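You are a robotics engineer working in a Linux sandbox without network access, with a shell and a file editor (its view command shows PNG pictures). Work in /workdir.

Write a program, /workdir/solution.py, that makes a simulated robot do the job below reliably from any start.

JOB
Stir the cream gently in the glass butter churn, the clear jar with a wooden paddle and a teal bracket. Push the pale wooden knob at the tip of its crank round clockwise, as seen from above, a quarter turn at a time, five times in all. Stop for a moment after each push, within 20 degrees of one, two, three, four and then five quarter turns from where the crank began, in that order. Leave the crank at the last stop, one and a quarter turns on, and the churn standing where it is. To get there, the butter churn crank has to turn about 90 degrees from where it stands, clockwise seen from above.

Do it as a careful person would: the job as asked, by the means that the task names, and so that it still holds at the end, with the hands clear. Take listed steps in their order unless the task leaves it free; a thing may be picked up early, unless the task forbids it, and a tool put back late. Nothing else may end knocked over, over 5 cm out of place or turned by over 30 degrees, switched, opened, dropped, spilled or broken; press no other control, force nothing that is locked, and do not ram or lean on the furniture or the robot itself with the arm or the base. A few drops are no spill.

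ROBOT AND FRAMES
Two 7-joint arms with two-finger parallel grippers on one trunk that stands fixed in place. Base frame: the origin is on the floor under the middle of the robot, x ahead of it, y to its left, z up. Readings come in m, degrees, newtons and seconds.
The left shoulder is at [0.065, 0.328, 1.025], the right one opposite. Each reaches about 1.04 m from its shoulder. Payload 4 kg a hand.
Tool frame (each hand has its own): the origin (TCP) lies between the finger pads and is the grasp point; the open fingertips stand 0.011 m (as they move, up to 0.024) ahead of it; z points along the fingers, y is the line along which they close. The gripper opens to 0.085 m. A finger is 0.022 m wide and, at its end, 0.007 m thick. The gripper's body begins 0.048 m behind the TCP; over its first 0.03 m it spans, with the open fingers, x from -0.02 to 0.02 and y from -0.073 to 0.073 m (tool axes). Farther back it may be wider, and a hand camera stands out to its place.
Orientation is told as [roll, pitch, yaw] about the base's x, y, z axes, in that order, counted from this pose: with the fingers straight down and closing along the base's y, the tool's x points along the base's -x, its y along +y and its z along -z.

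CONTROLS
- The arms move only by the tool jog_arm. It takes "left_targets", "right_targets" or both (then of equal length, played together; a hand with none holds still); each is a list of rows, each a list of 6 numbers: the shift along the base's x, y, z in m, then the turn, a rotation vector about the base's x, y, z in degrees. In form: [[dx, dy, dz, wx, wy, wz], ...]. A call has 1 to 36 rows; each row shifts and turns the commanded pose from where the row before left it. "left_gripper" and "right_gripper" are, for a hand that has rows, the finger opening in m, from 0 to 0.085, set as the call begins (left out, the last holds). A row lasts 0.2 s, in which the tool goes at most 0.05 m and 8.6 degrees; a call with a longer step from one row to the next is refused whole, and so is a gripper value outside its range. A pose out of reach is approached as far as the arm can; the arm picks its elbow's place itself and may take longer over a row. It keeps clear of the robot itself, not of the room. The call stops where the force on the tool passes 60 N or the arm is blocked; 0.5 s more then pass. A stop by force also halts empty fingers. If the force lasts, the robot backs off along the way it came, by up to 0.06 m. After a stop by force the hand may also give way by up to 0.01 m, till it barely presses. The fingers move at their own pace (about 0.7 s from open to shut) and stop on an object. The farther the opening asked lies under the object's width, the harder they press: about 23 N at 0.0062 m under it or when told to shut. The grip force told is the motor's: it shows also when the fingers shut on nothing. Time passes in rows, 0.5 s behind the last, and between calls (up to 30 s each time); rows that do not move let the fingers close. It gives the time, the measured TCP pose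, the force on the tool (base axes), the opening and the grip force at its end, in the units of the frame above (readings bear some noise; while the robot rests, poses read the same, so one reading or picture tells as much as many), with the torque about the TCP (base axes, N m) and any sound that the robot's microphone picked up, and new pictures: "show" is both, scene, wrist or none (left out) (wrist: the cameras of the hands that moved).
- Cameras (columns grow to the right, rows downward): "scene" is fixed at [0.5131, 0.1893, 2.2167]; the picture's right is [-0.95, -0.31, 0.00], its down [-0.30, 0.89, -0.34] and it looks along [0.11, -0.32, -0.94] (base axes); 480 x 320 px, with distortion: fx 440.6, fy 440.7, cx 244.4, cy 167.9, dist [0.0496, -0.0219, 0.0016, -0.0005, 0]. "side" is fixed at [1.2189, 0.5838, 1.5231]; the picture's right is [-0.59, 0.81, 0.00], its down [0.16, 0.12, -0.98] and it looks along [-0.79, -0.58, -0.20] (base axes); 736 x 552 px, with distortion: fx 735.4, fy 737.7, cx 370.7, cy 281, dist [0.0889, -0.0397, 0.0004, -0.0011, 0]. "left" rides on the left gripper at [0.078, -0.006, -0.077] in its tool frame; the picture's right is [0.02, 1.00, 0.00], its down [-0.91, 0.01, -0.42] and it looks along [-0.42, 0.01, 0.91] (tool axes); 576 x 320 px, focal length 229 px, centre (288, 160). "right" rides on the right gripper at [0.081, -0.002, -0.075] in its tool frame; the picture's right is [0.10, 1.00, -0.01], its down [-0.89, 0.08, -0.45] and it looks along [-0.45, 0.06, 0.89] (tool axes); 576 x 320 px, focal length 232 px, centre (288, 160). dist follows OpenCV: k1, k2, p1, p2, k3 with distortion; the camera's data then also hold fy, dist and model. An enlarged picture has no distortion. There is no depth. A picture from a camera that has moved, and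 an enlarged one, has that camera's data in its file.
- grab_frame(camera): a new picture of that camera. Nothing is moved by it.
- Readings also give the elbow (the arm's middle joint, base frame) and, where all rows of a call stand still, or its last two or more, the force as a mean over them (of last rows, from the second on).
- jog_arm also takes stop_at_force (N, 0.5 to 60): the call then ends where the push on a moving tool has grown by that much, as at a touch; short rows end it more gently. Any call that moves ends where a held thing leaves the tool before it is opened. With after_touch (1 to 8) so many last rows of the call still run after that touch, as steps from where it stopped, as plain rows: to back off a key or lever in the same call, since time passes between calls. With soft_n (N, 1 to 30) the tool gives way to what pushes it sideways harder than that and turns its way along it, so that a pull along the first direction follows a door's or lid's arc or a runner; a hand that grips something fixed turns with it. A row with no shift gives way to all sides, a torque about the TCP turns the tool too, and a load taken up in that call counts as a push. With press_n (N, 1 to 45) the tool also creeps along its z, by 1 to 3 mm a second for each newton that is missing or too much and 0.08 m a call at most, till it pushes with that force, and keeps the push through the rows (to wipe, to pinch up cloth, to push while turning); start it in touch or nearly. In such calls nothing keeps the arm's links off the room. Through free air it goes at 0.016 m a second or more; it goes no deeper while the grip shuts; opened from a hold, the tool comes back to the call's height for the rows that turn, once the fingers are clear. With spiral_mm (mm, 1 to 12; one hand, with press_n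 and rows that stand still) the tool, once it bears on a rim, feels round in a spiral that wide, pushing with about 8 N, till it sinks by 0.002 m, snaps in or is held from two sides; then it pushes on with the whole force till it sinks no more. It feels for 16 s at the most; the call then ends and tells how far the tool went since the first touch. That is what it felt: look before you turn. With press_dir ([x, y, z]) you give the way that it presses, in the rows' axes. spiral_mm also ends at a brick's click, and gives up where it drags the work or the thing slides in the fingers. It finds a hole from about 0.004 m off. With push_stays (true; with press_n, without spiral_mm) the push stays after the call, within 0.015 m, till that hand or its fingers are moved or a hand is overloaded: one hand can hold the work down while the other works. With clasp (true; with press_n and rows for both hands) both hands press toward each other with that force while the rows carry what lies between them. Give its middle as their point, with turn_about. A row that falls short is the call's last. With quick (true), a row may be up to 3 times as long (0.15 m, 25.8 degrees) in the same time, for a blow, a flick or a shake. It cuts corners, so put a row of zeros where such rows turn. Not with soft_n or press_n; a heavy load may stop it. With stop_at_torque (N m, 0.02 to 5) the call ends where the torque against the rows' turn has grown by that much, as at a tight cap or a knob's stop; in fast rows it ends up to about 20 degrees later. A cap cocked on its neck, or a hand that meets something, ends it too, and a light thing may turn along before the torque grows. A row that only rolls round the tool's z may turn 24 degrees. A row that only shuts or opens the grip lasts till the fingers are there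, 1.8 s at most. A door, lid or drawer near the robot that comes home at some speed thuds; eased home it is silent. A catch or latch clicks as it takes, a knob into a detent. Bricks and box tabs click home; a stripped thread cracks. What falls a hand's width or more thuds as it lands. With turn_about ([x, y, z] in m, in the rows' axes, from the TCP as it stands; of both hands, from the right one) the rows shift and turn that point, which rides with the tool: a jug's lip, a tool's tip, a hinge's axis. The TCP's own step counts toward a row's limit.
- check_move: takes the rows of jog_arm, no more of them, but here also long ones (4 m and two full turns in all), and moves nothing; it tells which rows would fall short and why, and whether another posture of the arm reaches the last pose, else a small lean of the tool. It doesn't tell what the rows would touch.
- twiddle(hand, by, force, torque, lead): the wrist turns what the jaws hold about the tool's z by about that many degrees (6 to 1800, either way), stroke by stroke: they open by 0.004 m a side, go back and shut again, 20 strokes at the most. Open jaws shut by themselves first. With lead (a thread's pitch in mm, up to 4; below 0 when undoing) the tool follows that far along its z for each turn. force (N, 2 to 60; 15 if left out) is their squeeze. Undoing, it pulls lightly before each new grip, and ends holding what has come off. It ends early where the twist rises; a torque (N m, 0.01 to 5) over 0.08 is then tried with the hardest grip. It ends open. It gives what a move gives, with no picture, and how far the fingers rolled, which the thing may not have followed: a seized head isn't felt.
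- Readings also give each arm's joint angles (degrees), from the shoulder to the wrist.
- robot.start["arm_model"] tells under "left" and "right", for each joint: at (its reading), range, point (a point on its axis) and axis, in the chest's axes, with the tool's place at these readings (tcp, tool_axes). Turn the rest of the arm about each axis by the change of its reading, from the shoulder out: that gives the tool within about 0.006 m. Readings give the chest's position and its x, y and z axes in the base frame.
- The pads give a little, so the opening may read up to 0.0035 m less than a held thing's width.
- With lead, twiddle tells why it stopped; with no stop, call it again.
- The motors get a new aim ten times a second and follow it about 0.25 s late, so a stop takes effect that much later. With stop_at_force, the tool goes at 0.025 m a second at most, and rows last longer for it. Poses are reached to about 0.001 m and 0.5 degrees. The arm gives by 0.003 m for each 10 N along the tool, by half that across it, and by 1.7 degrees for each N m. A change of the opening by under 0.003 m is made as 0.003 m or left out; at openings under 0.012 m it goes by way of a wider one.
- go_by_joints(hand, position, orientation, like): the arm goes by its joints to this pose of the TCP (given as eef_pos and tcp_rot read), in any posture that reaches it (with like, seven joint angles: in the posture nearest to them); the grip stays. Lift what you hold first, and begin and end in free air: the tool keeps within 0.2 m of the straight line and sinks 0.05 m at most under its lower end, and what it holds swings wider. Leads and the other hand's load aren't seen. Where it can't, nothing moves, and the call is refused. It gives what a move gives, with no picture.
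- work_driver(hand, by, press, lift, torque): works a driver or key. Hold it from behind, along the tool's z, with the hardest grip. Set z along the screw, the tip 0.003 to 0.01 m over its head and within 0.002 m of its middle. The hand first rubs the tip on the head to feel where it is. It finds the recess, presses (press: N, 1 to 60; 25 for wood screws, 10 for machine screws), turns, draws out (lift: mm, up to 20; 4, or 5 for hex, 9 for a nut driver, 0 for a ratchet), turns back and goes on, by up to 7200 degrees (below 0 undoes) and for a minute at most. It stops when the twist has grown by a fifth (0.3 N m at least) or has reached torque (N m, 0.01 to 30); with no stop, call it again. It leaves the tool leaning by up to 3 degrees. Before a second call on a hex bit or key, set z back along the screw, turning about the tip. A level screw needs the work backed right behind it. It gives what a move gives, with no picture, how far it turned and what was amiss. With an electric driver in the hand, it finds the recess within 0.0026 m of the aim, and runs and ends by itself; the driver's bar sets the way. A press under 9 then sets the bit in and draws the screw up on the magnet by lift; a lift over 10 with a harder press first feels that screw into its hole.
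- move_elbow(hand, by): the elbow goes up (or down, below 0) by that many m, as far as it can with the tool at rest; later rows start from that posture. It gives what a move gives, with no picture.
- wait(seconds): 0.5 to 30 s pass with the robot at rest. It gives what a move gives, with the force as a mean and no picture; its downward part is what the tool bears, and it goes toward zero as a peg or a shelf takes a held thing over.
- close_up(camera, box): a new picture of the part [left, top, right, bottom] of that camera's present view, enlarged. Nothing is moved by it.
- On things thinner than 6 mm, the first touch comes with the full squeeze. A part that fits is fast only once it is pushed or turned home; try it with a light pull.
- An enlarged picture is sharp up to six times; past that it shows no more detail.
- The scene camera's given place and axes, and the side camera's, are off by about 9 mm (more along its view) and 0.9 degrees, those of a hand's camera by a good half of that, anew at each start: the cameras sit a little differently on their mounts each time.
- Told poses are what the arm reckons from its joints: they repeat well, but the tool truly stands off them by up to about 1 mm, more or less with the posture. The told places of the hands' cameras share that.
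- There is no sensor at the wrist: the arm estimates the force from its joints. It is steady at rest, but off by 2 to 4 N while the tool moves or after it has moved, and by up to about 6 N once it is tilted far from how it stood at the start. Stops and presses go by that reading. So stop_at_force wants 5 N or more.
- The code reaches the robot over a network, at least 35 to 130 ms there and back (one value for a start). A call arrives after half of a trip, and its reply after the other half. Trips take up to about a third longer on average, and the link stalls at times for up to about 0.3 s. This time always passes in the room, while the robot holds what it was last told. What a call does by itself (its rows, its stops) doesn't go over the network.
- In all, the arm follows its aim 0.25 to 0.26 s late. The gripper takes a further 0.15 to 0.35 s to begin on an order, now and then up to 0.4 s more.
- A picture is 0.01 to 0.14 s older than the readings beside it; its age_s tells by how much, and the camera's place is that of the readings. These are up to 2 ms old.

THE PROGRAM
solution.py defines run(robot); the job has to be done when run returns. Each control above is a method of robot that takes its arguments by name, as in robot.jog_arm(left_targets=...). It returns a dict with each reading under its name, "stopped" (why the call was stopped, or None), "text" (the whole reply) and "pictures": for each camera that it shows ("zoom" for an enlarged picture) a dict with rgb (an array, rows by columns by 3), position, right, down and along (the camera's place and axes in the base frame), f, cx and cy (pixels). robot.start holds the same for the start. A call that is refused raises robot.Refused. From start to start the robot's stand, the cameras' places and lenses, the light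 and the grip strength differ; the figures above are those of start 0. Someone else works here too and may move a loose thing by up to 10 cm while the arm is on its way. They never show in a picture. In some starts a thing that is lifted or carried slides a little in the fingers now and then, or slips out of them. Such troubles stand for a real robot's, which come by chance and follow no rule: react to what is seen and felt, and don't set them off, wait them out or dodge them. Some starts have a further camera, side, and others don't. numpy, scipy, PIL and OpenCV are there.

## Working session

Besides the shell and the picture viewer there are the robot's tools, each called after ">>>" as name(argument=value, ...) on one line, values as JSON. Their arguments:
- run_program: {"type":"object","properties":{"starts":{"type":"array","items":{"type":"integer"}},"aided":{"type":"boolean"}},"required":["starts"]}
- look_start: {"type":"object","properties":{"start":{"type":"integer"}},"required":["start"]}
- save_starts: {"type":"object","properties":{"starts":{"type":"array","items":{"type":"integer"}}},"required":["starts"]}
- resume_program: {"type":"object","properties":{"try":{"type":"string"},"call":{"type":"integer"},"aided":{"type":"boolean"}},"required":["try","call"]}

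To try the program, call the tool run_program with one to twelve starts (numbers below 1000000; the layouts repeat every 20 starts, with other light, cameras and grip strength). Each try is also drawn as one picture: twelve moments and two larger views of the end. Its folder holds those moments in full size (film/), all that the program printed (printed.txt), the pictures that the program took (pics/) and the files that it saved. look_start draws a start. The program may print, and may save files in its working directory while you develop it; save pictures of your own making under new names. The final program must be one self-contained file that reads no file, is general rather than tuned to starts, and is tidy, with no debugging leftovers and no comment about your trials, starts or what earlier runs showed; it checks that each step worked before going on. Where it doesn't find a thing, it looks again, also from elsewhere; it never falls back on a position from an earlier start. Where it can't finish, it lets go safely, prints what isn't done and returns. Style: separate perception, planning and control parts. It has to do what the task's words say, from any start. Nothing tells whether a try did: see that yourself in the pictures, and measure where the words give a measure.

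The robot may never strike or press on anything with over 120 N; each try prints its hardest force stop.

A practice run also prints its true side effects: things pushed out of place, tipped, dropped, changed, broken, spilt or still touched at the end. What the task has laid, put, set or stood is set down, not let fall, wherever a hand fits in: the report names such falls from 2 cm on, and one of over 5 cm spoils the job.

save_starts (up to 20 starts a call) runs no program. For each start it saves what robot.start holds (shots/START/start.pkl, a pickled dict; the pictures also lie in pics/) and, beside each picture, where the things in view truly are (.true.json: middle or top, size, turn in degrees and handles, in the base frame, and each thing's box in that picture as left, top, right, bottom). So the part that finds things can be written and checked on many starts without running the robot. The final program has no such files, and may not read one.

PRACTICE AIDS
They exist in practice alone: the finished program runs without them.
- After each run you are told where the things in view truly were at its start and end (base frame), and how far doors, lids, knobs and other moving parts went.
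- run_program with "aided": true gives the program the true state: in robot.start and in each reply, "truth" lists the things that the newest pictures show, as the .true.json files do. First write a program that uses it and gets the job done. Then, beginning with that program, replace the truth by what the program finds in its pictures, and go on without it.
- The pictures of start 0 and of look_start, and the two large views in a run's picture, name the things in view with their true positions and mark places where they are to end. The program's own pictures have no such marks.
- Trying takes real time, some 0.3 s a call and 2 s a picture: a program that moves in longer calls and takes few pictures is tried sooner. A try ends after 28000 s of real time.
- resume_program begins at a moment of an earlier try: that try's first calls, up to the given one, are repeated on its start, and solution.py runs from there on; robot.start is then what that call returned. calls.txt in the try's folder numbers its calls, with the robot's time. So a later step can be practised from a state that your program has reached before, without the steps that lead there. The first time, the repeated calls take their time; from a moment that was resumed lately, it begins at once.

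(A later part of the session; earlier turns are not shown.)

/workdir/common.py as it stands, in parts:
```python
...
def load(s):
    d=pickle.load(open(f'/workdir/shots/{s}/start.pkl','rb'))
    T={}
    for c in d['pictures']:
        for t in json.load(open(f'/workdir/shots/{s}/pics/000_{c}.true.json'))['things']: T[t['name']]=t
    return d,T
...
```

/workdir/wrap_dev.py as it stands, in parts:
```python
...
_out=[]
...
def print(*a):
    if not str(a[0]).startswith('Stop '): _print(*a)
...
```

>>> run_program(starts=[100,102,104,105,107,110,111,113,114,116,117,119], aided=true)

```text
start 100: the program ran to its end; ended at 132 s after 77 calls; force stops 0; side effects: none; picture: runs/009_start100/film.png
truly, at the start (base frame, m): butter churn crank middle [0.746, -0.057, 1.12], turned to 0.0 degrees (shut 0.0, open 360.0); spice mill crank middle [0.704, -0.239, 1.165], turned to 0.0 degrees (shut 0.0, open 360.0); spice mill middle [0.729, -0.286, 1.057], turned 117.0 degrees; bottle of cider vinegar middle [0.65, 0.097, 1.093], turned -94.0 degrees; citrus press middle [0.735, 0.234, 1.101], turned 57.0 degrees; salad spinner crank middle [0.745, 0.467, 1.15], turned to 0.0 degrees (shut 0.0, open 360.0); spice mill drawer middle [0.748, -0.276, 1.005], slid to 0.0 (shut 0.0, open 0.075); salad spinner middle [0.743, 0.555, 1.049], turned 91.0 degrees; nutcracker lever middle [0.688, -0.614, 1.221], turned to -95.0 degrees (shut -95.0, open 8.0); citrus press lever middle [0.72, 0.244, 1.391], turned to -70.0 degrees (shut -70.0, open 8.0)
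truly, at the end (base frame, m): butter churn crank middle [0.745, -0.088, 1.12], turned to -449.4 degrees (shut 0.0, open 360.0); spice mill crank middle [0.704, -0.239, 1.165], turned to 0.0 degrees (shut 0.0, open 360.0); bottle of cider vinegar middle [0.65, 0.097, 1.093], turned -94.0 degrees; citrus press middle [0.735, 0.234, 1.101], turned 57.0 degrees; butter churn middle [0.729, -0.07, 1.074], turned 42.0 degrees; salad spinner crank middle [0.745, 0.467, 1.15], turned to 0.0 degrees (shut 0.0, open 360.0); citrus press lever middle [0.72, 0.244, 1.391], turned to -70.0 degrees (shut -70.0, open 8.0); spice mill middle [0.729, -0.286, 1.057], turned 117.0 degrees; salad spinner middle [0.743, 0.555, 1.049], turned 91.0 degrees; spice mill drawer middle [0.748, -0.276, 1.005], slid to 0.0 (shut 0.0, open 0.075)
truly, parts that move: butter churn crank turns from 0 (shut) to 360 (open) degrees: 0 at the start, -449.4 to 0 on the way, -449.4 at the end; spice mill crank turns from 0 (shut) to 360 (open) degrees: 0 at the start, 0 to 0 on the way, 0 at the end; salad spinner crank turns from 0 (shut) to 360 (open) degrees: 0 at the start, 0 to 0 on the way, 0 at the end; spice mill drawer slides from 0 (shut) to 75 (open) mm: 0 at the start, 0 to 0 on the way, 0 at the end; nutcracker lever turns from -95 (shut) to 8 (open) degrees: -95 at the start, -95 to -95 on the way, -95 at the end; citrus press lever turns from -70 (shut) to 8 (open) degrees: -70 at the start, -70 to -70 on the way, -70 at the end
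sTrue n7 est 0 true -0 e[ 2 -1 -3] | l n1 est 91 true 91 e[ 2 -2 -3] | l n1 est 179 true 179 e[ 2 -1 -3] | l n1 est 270 true 270 e[ 1 -1 -3] | l n1 est 360 true 360 e[ 2 -1 -3] | l n1 est 449 true 449 e[ 2 -1 -3] t 131.5

start 102: the program ran to its end; ended at 131 s after 77 calls; force stops 0; side effects: none; picture: runs/009_start102/film.png
truly, at the start (base frame, m): butter churn crank middle [0.702, 0.008, 1.096], turned to -0.0 degrees (shut 0.0, open 360.0); citrus press middle [0.677, 0.321, 1.077], turned 107.0 degrees; salad spinner crank middle [0.693, 0.512, 1.125], turned to 0.0 degrees (shut 0.0, open 360.0); citrus press lever middle [0.66, 0.316, 1.359], turned to -70.0 degrees (shut -70.0, open 8.0); spice mill middle [0.734, -0.295, 1.035], turned 48.0 degrees; nutcracker lever middle [0.692, -0.541, 1.194], turned to -95.0 degrees (shut -95.0, open 8.0); salad spinner middle [0.686, 0.597, 1.027], turned 94.0 degrees; spice mill crank middle [0.768, -0.257, 1.14], turned to 0.0 degrees (shut 0.0, open 360.0); salad spinner basket middle [0.684, 0.623, 1.011], turned to 0.0 degrees (shut 0.0, open 360.0)
truly, at the end (base frame, m): butter churn crank middle [0.715, -0.019, 1.096], turned to -448.9 degrees (shut 0.0, open 360.0); citrus press middle [0.677, 0.321, 1.077], turned 107.0 degrees; spice mill crank middle [0.768, -0.257, 1.14], turned to 0.0 degrees (shut 0.0, open 360.0); salad spinner crank middle [0.693, 0.512, 1.125], turned to 0.0 degrees (shut 0.0, open 360.0); citrus press lever middle [0.66, 0.316, 1.359], turned to -70.0 degrees (shut -70.0, open 8.0); butter churn middle [0.693, -0.011, 1.052], turned 70.0 degrees; salad spinner middle [0.686, 0.597, 1.027], turned 94.0 degrees; spice mill middle [0.734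, -0.295, 1.035], turned 48.0 degrees; salad spinner basket middle [0.684, 0.623, 1.011], turned to 0.0 degrees (shut 0.0, open 360.0)
truly, parts that move: butter churn crank turns from 0 (shut) to 360 (open) degrees: -0 at the start, -448.9 to -0 on the way, -448.9 at the end; salad spinner crank turns from 0 (shut) to 360 (open) degrees: 0 at the start, 0 to 0 on the way, 0 at the end; citrus press lever turns from -70 (shut) to 8 (open) degrees: -70 at the start, -70 to -70 on the way, -70 at the end; nutcracker lever turns from -95 (shut) to 8 (open) degrees: -95 at the start, -95 to -95 on the way, -95 at the end; spice mill crank turns from 0 (shut) to 360 (open) degrees: 0 at the start, 0 to 0 on the way, 0 at the end; salad spinner basket turns from 0 (shut) to 360 (open) degrees: 0 at the start, 0 to 0 on the way, 0 at the end; kitchen scale tare button slides from 0 (shut) to 2 (open) mm: -0 at the start, -0 to -0 on the way, -0 at the end
sTrue n7 est 0 true 0 e[-1  0  1] | l n1 est 90 true 90 e[0 0 1] | l n1 est 179 true 180 e[-1  0  1] | l n1 est 268 true 268 e[-1  0  1] | l n1 est 359 true 359 e[0 0 1] | l n1 est 449 true 449 e[-1  0  1] t 130.8

start 104: the program ran to its end; ended at 133 s after 77 calls; force stops 0; side effects: none; picture: runs/009_start104/film.png
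truly, at the start (base frame, m): butter churn crank middle [0.63, -0.03, 0.977], turned to 0.0 degrees (shut 0.0, open 360.0); nutcracker lever middle [0.605, -0.521, 1.066], turned to -95.0 degrees (shut -95.0, open 8.0); bottle of rinse aid middle [0.548, -0.239, 0.935], turned -128.0 degrees; spice mill crank middle [0.704, -0.275, 1.017], turned to 0.0 degrees (shut 0.0, open 360.0); spice mill middle [0.673, -0.31, 0.923], turned 48.0 degrees; salad spinner crank middle [0.623, 0.427, 1.004], turned to -0.0 degrees (shut 0.0, open 360.0); citrus press lever middle [0.636, 0.186, 1.215], turned to -70.0 degrees (shut -70.0, open 8.0); salad spinner middle [0.619, 0.504, 0.916], turned 93.0 degrees; lid middle [0.782, -0.26, 0.913], turned 53.0 degrees; citrus press middle [0.648, 0.197, 0.961], turned 133.0 degrees; salad spinner basket middle [0.617, 0.528, 0.901], turned to -0.0 degrees (shut 0.0, open 360.0); jar of peppercorns middle [0.782, -0.26, 0.884], turned 53.0 degrees; butter churn middle [0.62, -0.046, 0.938], turned 63.0 degrees; nutcracker middle [0.734, -0.514, 0.88], turned 93.0 degrees; walnut middle [0.853, -0.343, 0.864], turned 39.0 degrees
truly, at the end (base frame, m): butter churn crank middle [0.639, -0.055, 0.977], turned to -448.4 degrees (shut 0.0, open 360.0); salad spinner crank middle [0.623, 0.427, 1.004], turned to -0.0 degrees (shut 0.0, open 360.0); citrus press lever middle [0.636, 0.186, 1.215], turned to -70.0 degrees (shut -70.0, open 8.0); bottle of rinse aid middle [0.548, -0.239, 0.935], turned -128.0 degrees; spice mill crank middle [0.704, -0.275, 1.017], turned to 0.0 degrees (shut 0.0, open 360.0); salad spinner middle [0.619, 0.504, 0.916], turned 93.0 degrees; butter churn middle [0.62, -0.046, 0.938], turned 63.0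 degrees; citrus press middle [0.648, 0.197, 0.961], turned 133.0 degrees; salad spinner basket middle [0.617, 0.528, 0.901], turned to -0.0 degrees (shut 0.0, open 360.0); spice mill middle [0.673, -0.31, 0.923], turned 48.0 degrees
truly, parts that move: butter churn crank turns from 0 (shut) to 360 (open) degrees: 0 at the start, -448.4 to 0 on the way, -448.4 at the end; nutcracker lever turns from -95 (shut) to 8 (open) degrees: -95 at the start, -95 to -95 on the way, -95 at the end; spice mill crank turns from 0 (shut) to 360 (open) degrees: 0 at the start, 0 to 0 on the way, 0 at the end; salad spinner crank turns from 0 (shut) to 360 (open) degrees: -0 at the start, -0 to -0 on the way, -0 at the end; citrus press lever turns from -70 (shut) to 8 (open) degrees: -70 at the start, -70 to -70 on the way, -70 at the end; salad spinner basket turns from 0 (shut) to 360 (open) degrees: -0 at the start, -0 to -0 on the way, -0 at the end; kitchen scale tare button slides from 0 (shut) to 2 (open) mm: -0 at the start, -0 to -0 on the way, -0 at the end
sTrue n7 est 0 true -0 e[0 0 0] | l n1 est 89 true 89 e[0 0 0] | l n1 est 179 true 179 e[0 0 0] | l n1 est 269 true 270 e[0 0 0] | l n1 est 360 true 360 e[0 0 0] | l n1 est 449 true 448 e[0 0 0] t 132.8

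start 105: the program ran to its end; ended at 133 s after 77 calls; force stops 0; side effects: none; picture: runs/009_start105/film.png
truly, at the start (base frame, m): butter churn crank middle [0.621, -0.028, 1.008], turned to 0.0 degrees (shut 0.0, open 360.0); spice mill crank middle [0.63, -0.285, 1.049], turned to 0.0 degrees (shut 0.0, open 360.0); nutcracker lever middle [0.593, -0.54, 1.099], turned to -95.0 degrees (shut -95.0, open 8.0); spice mill middle [0.614, -0.33, 0.952], turned 71.0 degrees; bottle of maple syrup middle [0.548, -0.183, 0.97], turned 179.0 degrees; spice mill drawer middle [0.633, -0.336, 0.905], slid to 0.0 (shut 0.0, open 0.067); bottle of ginger ale middle [0.668, -0.212, 0.991], turned -125.0 degrees; salad spinner crank middle [0.646, 0.432, 1.036], turned to 0.0 degrees (shut 0.0, open 360.0); citrus press lever middle [0.629, 0.188, 1.252], turned to -70.0 degrees (shut -70.0, open 8.0); lid middle [0.769, -0.248, 0.943], turned 144.0 degrees; citrus press middle [0.644, 0.178, 0.991], turned 56.0 degrees; salad spinner middle [0.644, 0.511, 0.945], turned 91.0 degrees; jar of peppercorns middle [0.769, -0.248, 0.913], turned 144.0 degrees; butter churn middle [0.629, -0.046, 0.968], turned 120.0 degrees; nutcracker middle [0.726, -0.537, 0.908], turned 91.0 degrees; salad spinner basket middle [0.644, 0.535, 0.93], turned to 0.0 degrees (shut 0.0, open 360.0)
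truly, at the end (base frame, m): butter churn crank middle [0.648, -0.035, 1.008], turned to -450.3 degrees (shut 0.0, open 360.0); spice mill crank middle [0.63, -0.285, 1.049], turned to 0.0 degrees (shut 0.0, open 360.0); salad spinner crank middle [0.646, 0.432, 1.036], turned to 0.0 degrees (shut 0.0, open 360.0); bottle of maple syrup middle [0.548, -0.183, 0.97], turned 179.0 degrees; citrus press lever middle [0.629, 0.188, 1.252], turned to -70.0 degrees (shut -70.0, open 8.0); bottle of ginger ale middle [0.668, -0.212, 0.991], turned -125.0 degrees; citrus press middle [0.644, 0.178, 0.991], turned 56.0 degrees; salad spinner middle [0.644, 0.511, 0.945], turned 91.0 degrees; butter churn middle [0.629, -0.046, 0.968], turned 120.0 degrees; salad spinner basket middle [0.644, 0.535, 0.93], turned to 0.0 degrees (shut 0.0, open 360.0); spice mill middle [0.614, -0.33, 0.952], turned 71.0 degrees; lid middle [0.769, -0.248, 0.943], turned 144.0 degrees; spice mill drawer middle [0.633, -0.336, 0.905], slid to 0.0 (shut 0.0, open 0.067)
truly, parts that move: butter churn crank turns from 0 (shut) to 360 (open) degrees: 0 at the start, -450.3 to 0 on the way, -450.3 at the end; spice mill crank turns from 0 (shut) to 360 (open) degrees: 0 at the start, 0 to 0 on the way, 0 at the end; nutcracker lever turns from -95 (shut) to 8 (open) degrees: -95 at the start, -95 to -95 on the way, -95 at the end; spice mill drawer slides from 0 (shut) to 67 (open) mm: 0 at the start, 0 to 0 on the way, 0 at the end; salad spinner crank turns from 0 (shut) to 360 (open) degrees: 0 at the start, 0 to 0 on the way, 0 at the end; citrus press lever turns from -70 (shut) to 8 (open) degrees: -70 at the start, -70 to -70 on the way, -70 at the end; salad spinner basket turns from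 0 (shut) to 360 (open) degrees: 0 at the start, 0 to 0 on the way, 0 at the end; kitchen scale tare button slides from 0 (shut) to 2 (open) mm: -0 at the start, -0 to -0 on the way, -0 at the end
sTrue n7 est 0 true -0 e[-1  0  2] | l n1 est 90 true 90 e[-1  0  2] | l n1 est 180 true 180 e[-1  0  2] | l n1 est 271 true 270 e[-1  0  2] | l n1 est 358 true 358 e[-1  0  2] | l n1 est 450 true 450 e[-1  0  2] t 132.5

start 107: the program ran to its end; ended at 133 s after 77 calls; force stops 0; side effects: none; picture: runs/009_start107/film.png
truly, at the start (base frame, m): butter churn crank middle [0.689, -0.033, 1.12], turned to 0.0 degrees (shut 0.0, open 360.0); citrus press middle [0.655, 0.286, 1.101], turned 84.0 degrees; spice mill crank middle [0.696, -0.291, 1.166], turned to 0.0 degrees (shut 0.0, open 360.0); can of green beans middle [0.6, 0.117, 1.034], turned 179.0 degrees; salad spinner crank middle [0.681, 0.482, 1.151], turned to -0.0 degrees (shut 0.0, open 360.0); salad spinner middle [0.674, 0.57, 1.05], turned 94.0 degrees; citrus press lever middle [0.637, 0.288, 1.393], turned to -70.0 degrees (shut -70.0, open 8.0); spice mill middle [0.739, -0.323, 1.058], turned 143.0 degrees; spice mill drawer middle [0.752, -0.305, 1.005], slid to 0.0 (shut 0.0, open 0.075); salad spinner basket middle [0.672, 0.597, 1.033], turned to -0.0 degrees (shut 0.0, open 360.0); nutcracker lever middle [0.675, -0.605, 1.222], turned to -95.0 degrees (shut -95.0, open 8.0); butter churn middle [0.673, -0.049, 1.075], turned 52.0 degrees; bottle of ginger ale middle [0.748, 0.105, 1.101], turned -178.0 degrees
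truly, at the end (base frame, m): butter churn crank middle [0.693, -0.064, 1.12], turned to -450.0 degrees (shut 0.0, open 360.0); citrus press middle [0.655, 0.286, 1.101], turned 84.0 degrees; spice mill crank middle [0.696, -0.291, 1.166], turned to 0.0 degrees (shut 0.0, open 360.0); can of green beans middle [0.6, 0.117, 1.034], turned 179.0 degrees; salad spinner crank middle [0.681, 0.482, 1.151], turned to -0.0 degrees (shut 0.0, open 360.0); salad spinner middle [0.674, 0.57, 1.05], turned 94.0 degrees; citrus press lever middle [0.637, 0.288, 1.393], turned to -70.0 degrees (shut -70.0, open 8.0); butter churn middle [0.673, -0.049, 1.075], turned 52.0 degrees; salad spinner basket middle [0.672, 0.597, 1.033], turned to -0.0 degrees (shut 0.0, open 360.0); bottle of ginger ale middle [0.748, 0.105, 1.101], turned -178.0 degrees; spice mill middle [0.739, -0.323, 1.058], turned 143.0 degrees
truly, parts that move: butter churn crank turns from 0 (shut) to 360 (open) degrees: 0 at the start, -450 to 0 on the way, -450 at the end; spice mill crank turns from 0 (shut) to 360 (open) degrees: 0 at the start, 0 to 0 on the way, 0 at the end; salad spinner crank turns from 0 (shut) to 360 (open) degrees: -0 at the start, -0 to -0 on the way, -0 at the end; citrus press lever turns from -70 (shut) to 8 (open) degrees: -70 at the start, -70 to -70 on the way, -70 at the end; spice mill drawer slides from 0 (shut) to 75 (open) mm: 0 at the start, 0 to 0 on the way, 0 at the end; salad spinner basket turns from 0 (shut) to 360 (open) degrees: -0 at the start, -0 to -0 on the way, -0 at the end; nutcracker lever turns from -95 (shut) to 8 (open) degrees: -95 at the start, -95 to -95 on the way, -95 at the end
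sTrue n7 est 0 true -0 e[0 0 0] | l n1 est 90 true 90 e[0 0 0] | l n1 est 181 true 180 e[0 0 0] | l n1 est 269 true 269 e[0 0 0] | l n1 est 358 true 359 e[0 0 0] | l n1 est 450 true 450 e[0 0 0] t 132.9

start 110: the program ran to its end; ended at 137 s after 77 calls; force stops 0; side effects: none; picture: runs/009_start110/film.png
truly, at the start (base frame, m): butter churn crank middle [0.715, 0.023, 1.107], turned to 0.0 degrees (shut 0.0, open 360.0); bottle of hot sauce middle [0.631, -0.194, 1.043], turned -106.0 degrees; spice mill crank middle [0.68, -0.256, 1.152], turned to 0.0 degrees (shut 0.0, open 360.0); citrus press middle [0.71, 0.282, 1.088], turned 49.0 degrees; spice mill middle [0.722, -0.288, 1.045], turned 143.0 degrees; salad spinner crank middle [0.685, 0.534, 1.137], turned to 0.0 degrees (shut 0.0, open 360.0); spice mill drawer middle [0.736, -0.271, 0.993], slid to 0.0 (shut 0.0, open 0.074); salad spinner middle [0.675, 0.62, 1.037], turned 97.0 degrees; citrus press lever middle [0.696, 0.295, 1.377], turned to -70.0 degrees (shut -70.0, open 8.0); nutcracker lever middle [0.732, -0.543, 1.207], turned to -95.0 degrees (shut -95.0, open 8.0); salad spinner basket middle [0.672, 0.646, 1.02], turned to 0.0 degrees (shut 0.0, open 360.0)
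truly, at the end (base frame, m): butter churn crank middle [0.723, -0.008, 1.107], turned to -450.5 degrees (shut 0.0, open 360.0); spice mill crank middle [0.68, -0.256, 1.152], turned to 0.0 degrees (shut 0.0, open 360.0); citrus press middle [0.71, 0.282, 1.088], turned 49.0 degrees; bottle of hot sauce middle [0.631, -0.194, 1.043], turned -106.0 degrees; salad spinner crank middle [0.685, 0.534, 1.137], turned to 0.0 degrees (shut 0.0, open 360.0); butter churn middle [0.702, 0.005, 1.062], turned 60.0 degrees; citrus press lever middle [0.696, 0.295, 1.377], turned to -70.0 degrees (shut -70.0, open 8.0); salad spinner middle [0.675, 0.62, 1.037], turned 97.0 degrees; spice mill middle [0.722, -0.288, 1.045], turned 143.0 degrees; salad spinner basket middle [0.672, 0.646, 1.02], turned to 0.0 degrees (shut 0.0, open 360.0); spice mill drawer middle [0.736, -0.271, 0.993], slid to 0.0 (shut 0.0, open 0.074)
truly, parts that move: butter churn crank turns from 0 (shut) to 360 (open) degrees: 0 at the start, -450.5 to 0 on the way, -450.5 at the end; spice mill crank turns from 0 (shut) to 360 (open) degrees: 0 at the start, 0 to 0 on the way, 0 at the end; salad spinner crank turns from 0 (shut) to 360 (open) degrees: 0 at the start, 0 to 0 on the way, 0 at the end; spice mill drawer slides from 0 (shut) to 74 (open) mm: 0 at the start, 0 to 0 on the way, 0 at the end; citrus press lever turns from -70 (shut) to 8 (open) degrees: -70 at the start, -70 to -70 on the way, -70 at the end; nutcracker lever turns from -95 (shut) to 8 (open) degrees: -95 at the start, -95 to -95 on the way, -95 at the end; salad spinner basket turns from 0 (shut) to 360 (open) degrees: 0 at the start, 0 to 0 on the way, 0 at the end
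sTrue n7 est 0 true -0 e[ 0  0 -1] | l n1 est 90 true 90 e[ 0 -1 -1] | l n1 est 179 true 180 e[ 0 -1 -1] | l n1 est 269 true 270 e[ 0 -1 -1] | l n1 est 360 true 360 e[ 0  0 -1] | l n1 est 451 true 450 e[ 0 -1 -1] t 136.9

start 111: the program ran to its end; ended at 131 s after 77 calls; force stops 0; side effects: none; picture: runs/009_start111/film.png
truly, at the start (base frame, m): butter churn crank middle [0.724, -0.012, 1.028], turned to 0.0 degrees (shut 0.0, open 360.0); spice mill crank middle [0.636, -0.238, 1.069], turned to 0.0 degrees (shut 0.0, open 360.0); nutcracker lever middle [0.63, -0.509, 1.12], turned to -95.0 degrees (shut -95.0, open 8.0); spice mill middle [0.668, -0.274, 0.971], turned 131.0 degrees; spice mill drawer middle [0.683, -0.261, 0.923], slid to 0.0 (shut 0.0, open 0.068); citrus press lever middle [0.704, 0.21, 1.275], turned to -70.0 degrees (shut -70.0, open 8.0); citrus press middle [0.72, 0.215, 1.01], turned 108.0 degrees
truly, at the end (base frame, m): butter churn crank middle [0.717, -0.039, 1.028], turned to -450.0 degrees (shut 0.0, open 360.0); spice mill crank middle [0.636, -0.238, 1.069], turned to 0.0 degrees (shut 0.0, open 360.0); citrus press lever middle [0.704, 0.21, 1.275], turned to -70.0 degrees (shut -70.0, open 8.0); butter churn middle [0.706, -0.02, 0.987], turned 30.0 degrees; spice mill middle [0.668, -0.274, 0.971], turned 131.0 degrees; citrus press middle [0.72, 0.215, 1.01], turned 108.0 degrees; salad spinner crank middle [0.754, 0.469, 1.055], turned to 0.0 degrees (shut 0.0, open 360.0); can of diced tomatoes middle [0.786, -0.197, 0.95], turned 7.0 degrees; spice mill drawer middle [0.683, -0.261, 0.923], slid to 0.0 (shut 0.0, open 0.068); bottle of hot sauce middle [0.854, 0.004,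 0.969], turned -23.0 degrees
truly, parts that move: butter churn crank turns from 0 (shut) to 360 (open) degrees: 0 at the start, -450 to 0 on the way, -450 at the end; spice mill crank turns from 0 (shut) to 360 (open) degrees: 0 at the start, 0 to 0 on the way, 0 at the end; nutcracker lever turns from -95 (shut) to 8 (open) degrees: -95 at the start, -95 to -95 on the way, -95 at the end; spice mill drawer slides from 0 (shut) to 68 (open) mm: 0 at the start, 0 to 0 on the way, 0 at the end; citrus press lever turns from -70 (shut) to 8 (open) degrees: -70 at the start, -70 to -70 on the way, -70 at the end; salad spinner crank turns from 0 (shut) to 360 (open) degrees: 0 at the start, 0 to 0 on the way, 0 at the end; kitchen scale tare button slides from 0 (shut) to 2 (open) mm: -0 at the start, -0 to -0 on the way, -0 at the end
sTrue n7 est 0 true -0 e[ 0 -1  1] | l n1 est 90 true 90 e[ 0 -1  1] | l n1 est 180 true 179 e[0 0 1] | l n1 est 268 true 268 e[0 0 1] | l n1 est 359 true 359 e[ 0 -1  1] | l n1 est 450 true 450 e[0 0 1] t 130.9

start 113: the program ran to its end; ended at 133 s after 77 calls; force stops 0; side effects: none; picture: runs/009_start113/film.png
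truly, at the start (base frame, m): butter churn crank middle [0.739, 0.041, 1.124], turned to 0.0 degrees (shut 0.0, open 360.0); citrus press middle [0.707, 0.352, 1.105], turned 77.0 degrees; salad spinner crank middle [0.719, 0.542, 1.155], turned to 0.0 degrees (shut 0.0, open 360.0); spice mill middle [0.747, -0.189, 1.061], turned 96.0 degrees; citrus press lever middle [0.689, 0.357, 1.398], turned to -70.0 degrees (shut -70.0, open 8.0); spice mill crank middle [0.741, -0.136, 1.17], turned to 0.0 degrees (shut 0.0, open 360.0); salad spinner middle [0.71, 0.63, 1.053], turned 96.0 degrees; spice mill drawer middle [0.769, -0.187, 1.008], slid to 0.0 (shut 0.0, open 0.075); nutcracker lever middle [0.754, -0.551, 1.226], turned to -95.0 degrees (shut -95.0, open 8.0)
truly, at the end (base frame, m): butter churn crank middle [0.755, 0.014, 1.124], turned to -450.2 degrees (shut 0.0, open 360.0); spice mill crank middle [0.741, -0.136, 1.17], turned to 0.0 degrees (shut 0.0, open 360.0); citrus press middle [0.707, 0.352, 1.105], turned 77.0 degrees; butter churn middle [0.731, 0.02, 1.079], turned 75.0 degrees; spice mill middle [0.747, -0.189, 1.061], turned 96.0 degrees; salad spinner crank middle [0.719, 0.542, 1.155], turned to 0.0 degrees (shut 0.0, open 360.0); citrus press lever middle [0.689, 0.357, 1.398], turned to -70.0 degrees (shut -70.0, open 8.0); spice mill drawer middle [0.769, -0.187, 1.008], slid to 0.0 (shut 0.0, open 0.075); salad spinner middle [0.71, 0.63, 1.053], turned 96.0 degrees
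truly, parts that move: butter churn crank turns from 0 (shut) to 360 (open) degrees: 0 at the start, -450.2 to 0 on the way, -450.2 at the end; salad spinner crank turns from 0 (shut) to 360 (open) degrees: 0 at the start, 0 to 0 on the way, 0 at the end; citrus press lever turns from -70 (shut) to 8 (open) degrees: -70 at the start, -70 to -70 on the way, -70 at the end; spice mill crank turns from 0 (shut) to 360 (open) degrees: 0 at the start, 0 to 0 on the way, 0 at the end; spice mill drawer slides from 0 (shut) to 75 (open) mm: 0 at the start, 0 to 0 on the way, 0 at the end; nutcracker lever turns from -95 (shut) to 8 (open) degrees: -95 at the start, -95 to -95 on the way, -95 at the end
sTrue n7 est 0 true -0 e[ 0 -1 -1] | l n1 est 89 true 90 e[ 1 -1 -1] | l n1 est 179 true 179 e[ 0  0 -1] | l n1 est 269 true 269 e[ 1 -1 -1] | l n1 est 359 true 358 e[ 0 -1 -1] | l n1 est 450 true 450 e[ 0 -1 -1] t 132.9

start 114: the program ran to its end; ended at 130 s after 77 calls; force stops 0; side effects: none; picture: runs/009_start114/film.png
truly, at the start (base frame, m): butter churn crank middle [0.709, -0.008, 1.111], turned to 0.0 degrees (shut 0.0, open 360.0); spice mill crank middle [0.688, -0.305, 1.156], turned to 0.0 degrees (shut 0.0, open 360.0); citrus press middle [0.705, 0.275, 1.093], turned 104.0 degrees; spice mill middle [0.707, -0.353, 1.05], turned 111.0 degrees; salad spinner crank middle [0.689, 0.485, 1.142], turned to 0.0 degrees (shut 0.0, open 360.0); spice mill drawer middle [0.727, -0.346, 0.998], slid to 0.0 (shut 0.0, open 0.074); salad spinner middle [0.684, 0.571, 1.042], turned 94.0 degrees; nutcracker lever middle [0.676, -0.583, 1.211], turned to -95.0 degrees (shut -95.0, open 8.0); citrus press lever middle [0.687, 0.27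, 1.379], turned to -70.0 degrees (shut -70.0, open 8.0); salad spinner basket middle [0.682, 0.597, 1.026], turned to 0.0 degrees (shut 0.0, open 360.0)
truly, at the end (base frame, m): butter churn crank middle [0.708, -0.038, 1.111], turned to -448.5 degrees (shut 0.0, open 360.0); spice mill crank middle [0.688, -0.305, 1.156], turned to 0.0 degrees (shut 0.0, open 360.0); citrus press middle [0.705, 0.275, 1.093], turned 104.0 degrees; salad spinner crank middle [0.689, 0.485, 1.142], turned to 0.0 degrees (shut 0.0, open 360.0); butter churn middle [0.692, -0.021, 1.067], turned 42.0 degrees; salad spinner middle [0.684, 0.571, 1.042], turned 94.0 degrees; citrus press lever middle [0.687, 0.27, 1.379], turned to -70.0 degrees (shut -70.0, open 8.0); salad spinner basket middle [0.682, 0.597, 1.026], turned to 0.0 degrees (shut 0.0, open 360.0); bottle of white vinegar middle [0.851, -0.222, 1.106], turned 102.0 degrees
truly, parts that move: butter churn crank turns from 0 (shut) to 360 (open) degrees: 0 at the start, -448.5 to 0 on the way, -448.5 at the end; spice mill crank turns from 0 (shut) to 360 (open) degrees: 0 at the start, 0 to 0 on the way, 0 at the end; salad spinner crank turns from 0 (shut) to 360 (open) degrees: 0 at the start, 0 to 0 on the way, 0 at the end; spice mill drawer slides from 0 (shut) to 74 (open) mm: 0 at the start, 0 to 0 on the way, 0 at the end; nutcracker lever turns from -95 (shut) to 8 (open) degrees: -95 at the start, -95 to -95 on the way, -95 at the end; citrus press lever turns from -70 (shut) to 8 (open) degrees: -70 at the start, -70 to -70 on the way, -70 at the end; salad spinner basket turns from 0 (shut) to 360 (open) degrees: 0 at the start, 0 to 0 on the way, 0 at the end
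sTrue n7 est 0 true -0 e[0 0 1] | l n1 est 89 true 89 e[-1  1  1] | l n1 est 181 true 180 e[0 0 1] | l n1 est 268 true 269 e[0 0 1] | l n1 est 360 true 360 e[0 1 1] | l n1 est 448 true 448 e[0 1 1] t 129.9

start 116: the program ran to its end; ended at 131 s after 77 calls; force stops 0; side effects: none; picture: runs/009_start116/film.png
truly, at the start (base frame, m): butter churn crank middle [0.616, -0.019, 1.008], turned to -0.0 degrees (shut 0.0, open 360.0); nutcracker lever middle [0.554, -0.539, 1.099], turned to -95.0 degrees (shut -95.0, open 8.0); spice mill crank middle [0.633, -0.301, 1.049], turned to 0.0 degrees (shut 0.0, open 360.0); citrus press lever middle [0.585, 0.206, 1.252], turned to -70.0 degrees (shut -70.0, open 8.0); salad spinner crank middle [0.634, 0.432, 1.035], turned to 0.0 degrees (shut 0.0, open 360.0); spice mill middle [0.592, -0.325, 0.952], turned 31.0 degrees; citrus press middle [0.602, 0.202, 0.991], turned 77.0 degrees; salad spinner middle [0.634, 0.511, 0.945], turned 90.0 degrees; salad spinner basket middle [0.634, 0.535, 0.93], turned to 0.0 degrees (shut 0.0, open 360.0); butter churn middle [0.6, -0.031, 0.967], turned 42.0 degrees; nutcracker middle [0.687, -0.539, 0.908], turned 90.0 degrees
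truly, at the end (base frame, m): butter churn crank middle [0.615, -0.047, 1.008], turned to -448.7 degrees (shut 0.0, open 360.0); citrus press lever middle [0.585, 0.206, 1.252], turned to -70.0 degrees (shut -70.0, open 8.0); salad spinner crank middle [0.634, 0.432, 1.035], turned to 0.0 degrees (shut 0.0, open 360.0); citrus press middle [0.602, 0.202, 0.991], turned 77.0 degrees; spice mill crank middle [0.633, -0.301, 1.049], turned to 0.0 degrees (shut 0.0, open 360.0); salad spinner middle [0.634, 0.511, 0.945], turned 90.0 degrees; butter churn middle [0.6, -0.031, 0.967], turned 42.0 degrees; salad spinner basket middle [0.634, 0.535, 0.93], turned to 0.0 degrees (shut 0.0, open 360.0); spice mill middle [0.592, -0.325, 0.952], turned 31.0 degrees
truly, parts that move: butter churn crank turns from 0 (shut) to 360 (open) degrees: -0 at the start, -448.7 to -0 on the way, -448.7 at the end; nutcracker lever turns from -95 (shut) to 8 (open) degrees: -95 at the start, -95 to -95 on the way, -95 at the end; spice mill crank turns from 0 (shut) to 360 (open) degrees: 0 at the start, 0 to 0 on the way, 0 at the end; citrus press lever turns from -70 (shut) to 8 (open) degrees: -70 at the start, -70 to -70 on the way, -70 at the end; salad spinner crank turns from 0 (shut) to 360 (open) degrees: 0 at the start, 0 to 0 on the way, 0 at the end; salad spinner basket turns from 0 (shut) to 360 (open) degrees: 0 at the start, 0 to 0 on the way, 0 at the end
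sTrue n7 est 0 true 0 e[-1  0  1] | l n1 est 90 true 90 e[-1  0  1] | l n1 est 181 true 181 e[-1  0  1] | l n1 est 268 true 268 e[-1  0  1] | l n1 est 359 true 360 e[-1  0  1] | l n1 est 449 true 449 e[-1  0  1] t 131.1

start 117: the program ran to its end; ended at 135 s after 77 calls; force stops 0; side effects: none; picture: runs/009_start117/film.png
truly, at the start (base frame, m): butter churn crank middle [0.672, -0.016, 1.125], turned to 0.0 degrees (shut 0.0, open 360.0); citrus press middle [0.694, 0.25, 1.106], turned 131.0 degrees; spice mill middle [0.699, -0.329, 1.062], turned 39.0 degrees; salad spinner crank middle [0.689, 0.509, 1.156], turned to 0.0 degrees (shut 0.0, open 360.0); spice mill crank middle [0.74, -0.295, 1.171], turned to 0.0 degrees (shut 0.0, open 360.0); nutcracker lever middle [0.647, -0.586, 1.227], turned to -95.0 degrees (shut -95.0, open 8.0); salad spinner middle [0.685, 0.598, 1.054], turned 92.0 degrees; citrus press lever middle [0.68, 0.238, 1.399], turned to -70.0 degrees (shut -70.0, open 8.0); butter churn middle [0.673, -0.038, 1.079], turned 98.0 degrees; salad spinner basket middle [0.684, 0.625, 1.037], turned to 0.0 degrees (shut 0.0, open 360.0)
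truly, at the end (base frame, m): butter churn crank middle [0.697, -0.034, 1.125], turned to -449.8 degrees (shut 0.0, open 360.0); citrus press middle [0.694, 0.25, 1.106], turned 131.0 degrees; lid middle [0.826, -0.214, 1.225], turned -36.0 degrees; spice mill crank middle [0.74, -0.295, 1.171], turned to 0.0 degrees (shut 0.0, open 360.0); salad spinner crank middle [0.689, 0.509, 1.156], turned to 0.0 degrees (shut 0.0, open 360.0); citrus press lever middle [0.68, 0.238, 1.399], turned to -70.0 degrees (shut -70.0, open 8.0); butter churn middle [0.673, -0.038, 1.079], turned 98.0 degrees; salad spinner middle [0.685, 0.598, 1.054], turned 92.0 degrees; soda bottle middle [0.826, -0.214, 1.105], turned -36.0 degrees; salad spinner basket middle [0.684, 0.625, 1.037], turned to 0.0 degrees (shut 0.0, open 360.0); spice mill middle [0.699, -0.329, 1.062], turned 39.0 degrees
truly, parts that move: butter churn crank turns from 0 (shut) to 360 (open) degrees: 0 at the start, -449.8 to 0 on the way, -449.8 at the end; salad spinner crank turns from 0 (shut) to 360 (open) degrees: 0 at the start, 0 to 0 on the way, 0 at the end; spice mill crank turns from 0 (shut) to 360 (open) degrees: 0 at the start, 0 to 0 on the way, 0 at the end; nutcracker lever turns from -95 (shut) to 8 (open) degrees: -95 at the start, -95 to -95 on the way, -95 at the end; citrus press lever turns from -70 (shut) to 8 (open) degrees: -70 at the start, -70 to -70 on the way, -70 at the end; salad spinner basket turns from 0 (shut) to 360 (open) degrees: 0 at the start, 0 to 0 on the way, 0 at the end
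sTrue n7 est 0 true -0 e[ 1  0 -1] | l n1 est 89 true 90 e[ 1  0 -1] | l n1 est 180 true 180 e[ 1  0 -1] | l n1 est 271 true 271 e[ 0  0 -1] | l n1 est 360 true 360 e[ 1  0 -1] | l n1 est 449 true 450 e[ 1  0 -1] t 134.6

start 119: the program ran to its end; ended at 137 s after 77 calls; force stops 0; side effects: none; picture: runs/009_start119/film.png
truly, at the start (base frame, m): butter churn crank middle [0.576, -0.032, 1.016], turned to 0.0 degrees (shut 0.0, open 360.0); nutcracker lever middle [0.553, -0.545, 1.107], turned to -95.0 degrees (shut -95.0, open 8.0); salad spinner crank middle [0.636, 0.433, 1.044], turned to 0.0 degrees (shut 0.0, open 360.0); spice mill crank middle [0.648, -0.247, 1.057], turned to 0.0 degrees (shut 0.0, open 360.0); citrus press lever middle [0.624, 0.239, 1.262], turned to -70.0 degrees (shut -70.0, open 8.0); citrus press middle [0.641, 0.236, 0.999], turned 81.0 degrees; spice mill middle [0.646, -0.295, 0.959], turned 88.0 degrees; salad spinner middle [0.636, 0.513, 0.952], turned 90.0 degrees; salad spinner basket middle [0.636, 0.537, 0.937], turned to 0.0 degrees (shut 0.0, open 360.0); butter churn middle [0.592, -0.044, 0.975], turned 148.0 degrees; nutcracker middle [0.687, -0.546, 0.915], turned 90.0 degrees; bottle of white vinegar middle [0.754, -0.171, 1.011], turned 12.0 degrees; jar of peppercorns middle [0.766, -0.313, 0.919], turned 116.0 degrees
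truly, at the end (base frame, m): butter churn crank middle [0.604, -0.025, 1.016], turned to -450.1 degrees (shut 0.0, open 360.0); salad spinner crank middle [0.636, 0.433, 1.044], turned to 0.0 degrees (shut 0.0, open 360.0); citrus press lever middle [0.624, 0.239, 1.262], turned to -70.0 degrees (shut -70.0, open 8.0); spice mill crank middle [0.648, -0.247, 1.057], turned to 0.0 degrees (shut 0.0, open 360.0); citrus press middle [0.641, 0.236, 0.999], turned 81.0 degrees; salad spinner middle [0.636, 0.513, 0.952], turned 90.0 degrees; butter churn middle [0.592, -0.044, 0.975], turned 148.0 degrees; salad spinner basket middle [0.636, 0.537, 0.937], turned to 0.0 degrees (shut 0.0, open 360.0); bottle of white vinegar middle [0.754, -0.171, 1.011], turned 12.0 degrees; spice mill middle [0.646, -0.295, 0.959], turned 88.0 degrees
truly, parts that move: butter churn crank turns from 0 (shut) to 360 (open) degrees: 0 at the start, -450.1 to 0 on the way, -450.1 at the end; nutcracker lever turns from -95 (shut) to 8 (open) degrees: -95 at the start, -95 to -95 on the way, -95 at the end; salad spinner crank turns from 0 (shut) to 360 (open) degrees: 0 at the start, 0 to 0 on the way, 0 at the end; spice mill crank turns from 0 (shut) to 360 (open) degrees: 0 at the start, 0 to 0 on the way, 0 at the end; citrus press lever turns from -70 (shut) to 8 (open) degrees: -70 at the start, -70 to -70 on the way, -70 at the end; salad spinner basket turns from 0 (shut) to 360 (open) degrees: 0 at the start, 0 to 0 on the way, 0 at the end; spice mill drawer slides from 0 (shut) to 68 (open) mm: 0 at the start, 0 to 0 on the way, 0 at the end
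sTrue n7 est 0 true -0 e[0 0 1] | l n1 est 89 true 90 e[0 0 1] | l n1 est 181 true 181 e[-1  0  1] | l n1 est 271 true 270 e[0 0 1] | l n1 est 360 true 360 e[0 0 1] | l n1 est 450 true 450 e[0 0 1] t 136.6
```

```bash
cd /workdir && cat > wrap_fault.py <<'EOF'

# ---- fault harness
class _Fault:
    def __init__(s,r):
        s.r=r; s.start=r.start; s.Refused=r.Refused; s.off=np.zeros(3); s.n=0
        p=[t for t in r.start['truth'] if t['name']=='butter churn crank'][0]['pivot']
        modes={(0.609,-0.051):dict(blank=1,refuse=1,shift={}),
               (0.695,-0.012):dict(shift={3:[0.02,-0.09,0],16:[-0.04,0.03,0]},refuse=1),
               (0.692,-0.037):dict(shift={8:[-0.03,-0.09,0],13:[-0.02,0.0,0]}),
               (0.604,0.337):dict(blank=1,shift={}),
               (0.606,-0.044):dict(shift={1:[-0.09,-0.03,0]})}
        s.m=modes[min(modes,key=lambda k:np.hypot(k[0]-p[0],k[1]-p[1]))]; print(s.m)
    def __getattr__(s,n):
        def f(**k):
            if n=='go_by_joints' and s.m.get('refuse'): raise s.Refused('test')
            x=dict(getattr(s.r,n)(**k))
            if 'right_eef_pos' in x: x['right_eef_pos']=(x['right_eef_pos']-s.off).tolist()
            for c,p in (x.get('pictures') or {}).items():
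                p['position']=(p['position']-s.off).tolist()
                if s.m.get('blank') and k.get('camera') in('scene','side'): p['rgb']=p['rgb']*0+120
            if n=='grab_frame' and k['camera']=='right':
                s.n+=1
                if s.n in s.m['shift']:
                    d=np.array(s.m['shift'][s.n]); s.r.jog_arm(right_targets=[[*(d/3),0,0,0]]*3); s.off=s.off+d; _out.append('SHIFT')
            return x
        return f
_run2=run
def run(robot): _run2(_Fault(robot))
EOF
cat main.py wrap_dev.py wrap_fault.py > solution.py
python - <<'EOF'
import pickle,glob,numpy as np
for f in sorted(glob.glob('runs/00[89]_*/log.pkl')):
    L=pickle.load(open(f,'rb'));h='left' if 'left_targets' in L[1][1] else 'right'
    F=np.array([x[h+'_contact_force'] for n,k,x,t in L if 't' in x and h+'_contact_force' in x]);J=np.array([x[h+'_joint angles'] for n,k,x,t in L[4:] if h+'_contact_force' in x])
    print(f[9:-8],np.linalg.norm(F,axis=1).max().round(1),J[:,3].min(),np.abs(J[:,5]).max(),end=' | ')
EOF
```

```text
start1 5.9 60.0 74.1 | start26 4.0 32.6 94.3 | start3 2.8 26.0 82.9 | start9 3.2 30.3 108.6 | start100 4.0 30.3 87.3 | start102 3.9 27.6 87.6 | start104 2.9 58.3 73.9 | start105 3.7 49.2 74.4 | start107 3.4 27.0 95.2 | start110 3.8 28.3 84.5 | start111 4.2 33.6 73.7 | start113 5.5 21.2 85.6 | start114 4.3 27.4 88.1 | start116 4.6 55.2 74.1 | start117 6.4 28.0 89.7 | start119 5.4 56.3 74.0 | 
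```

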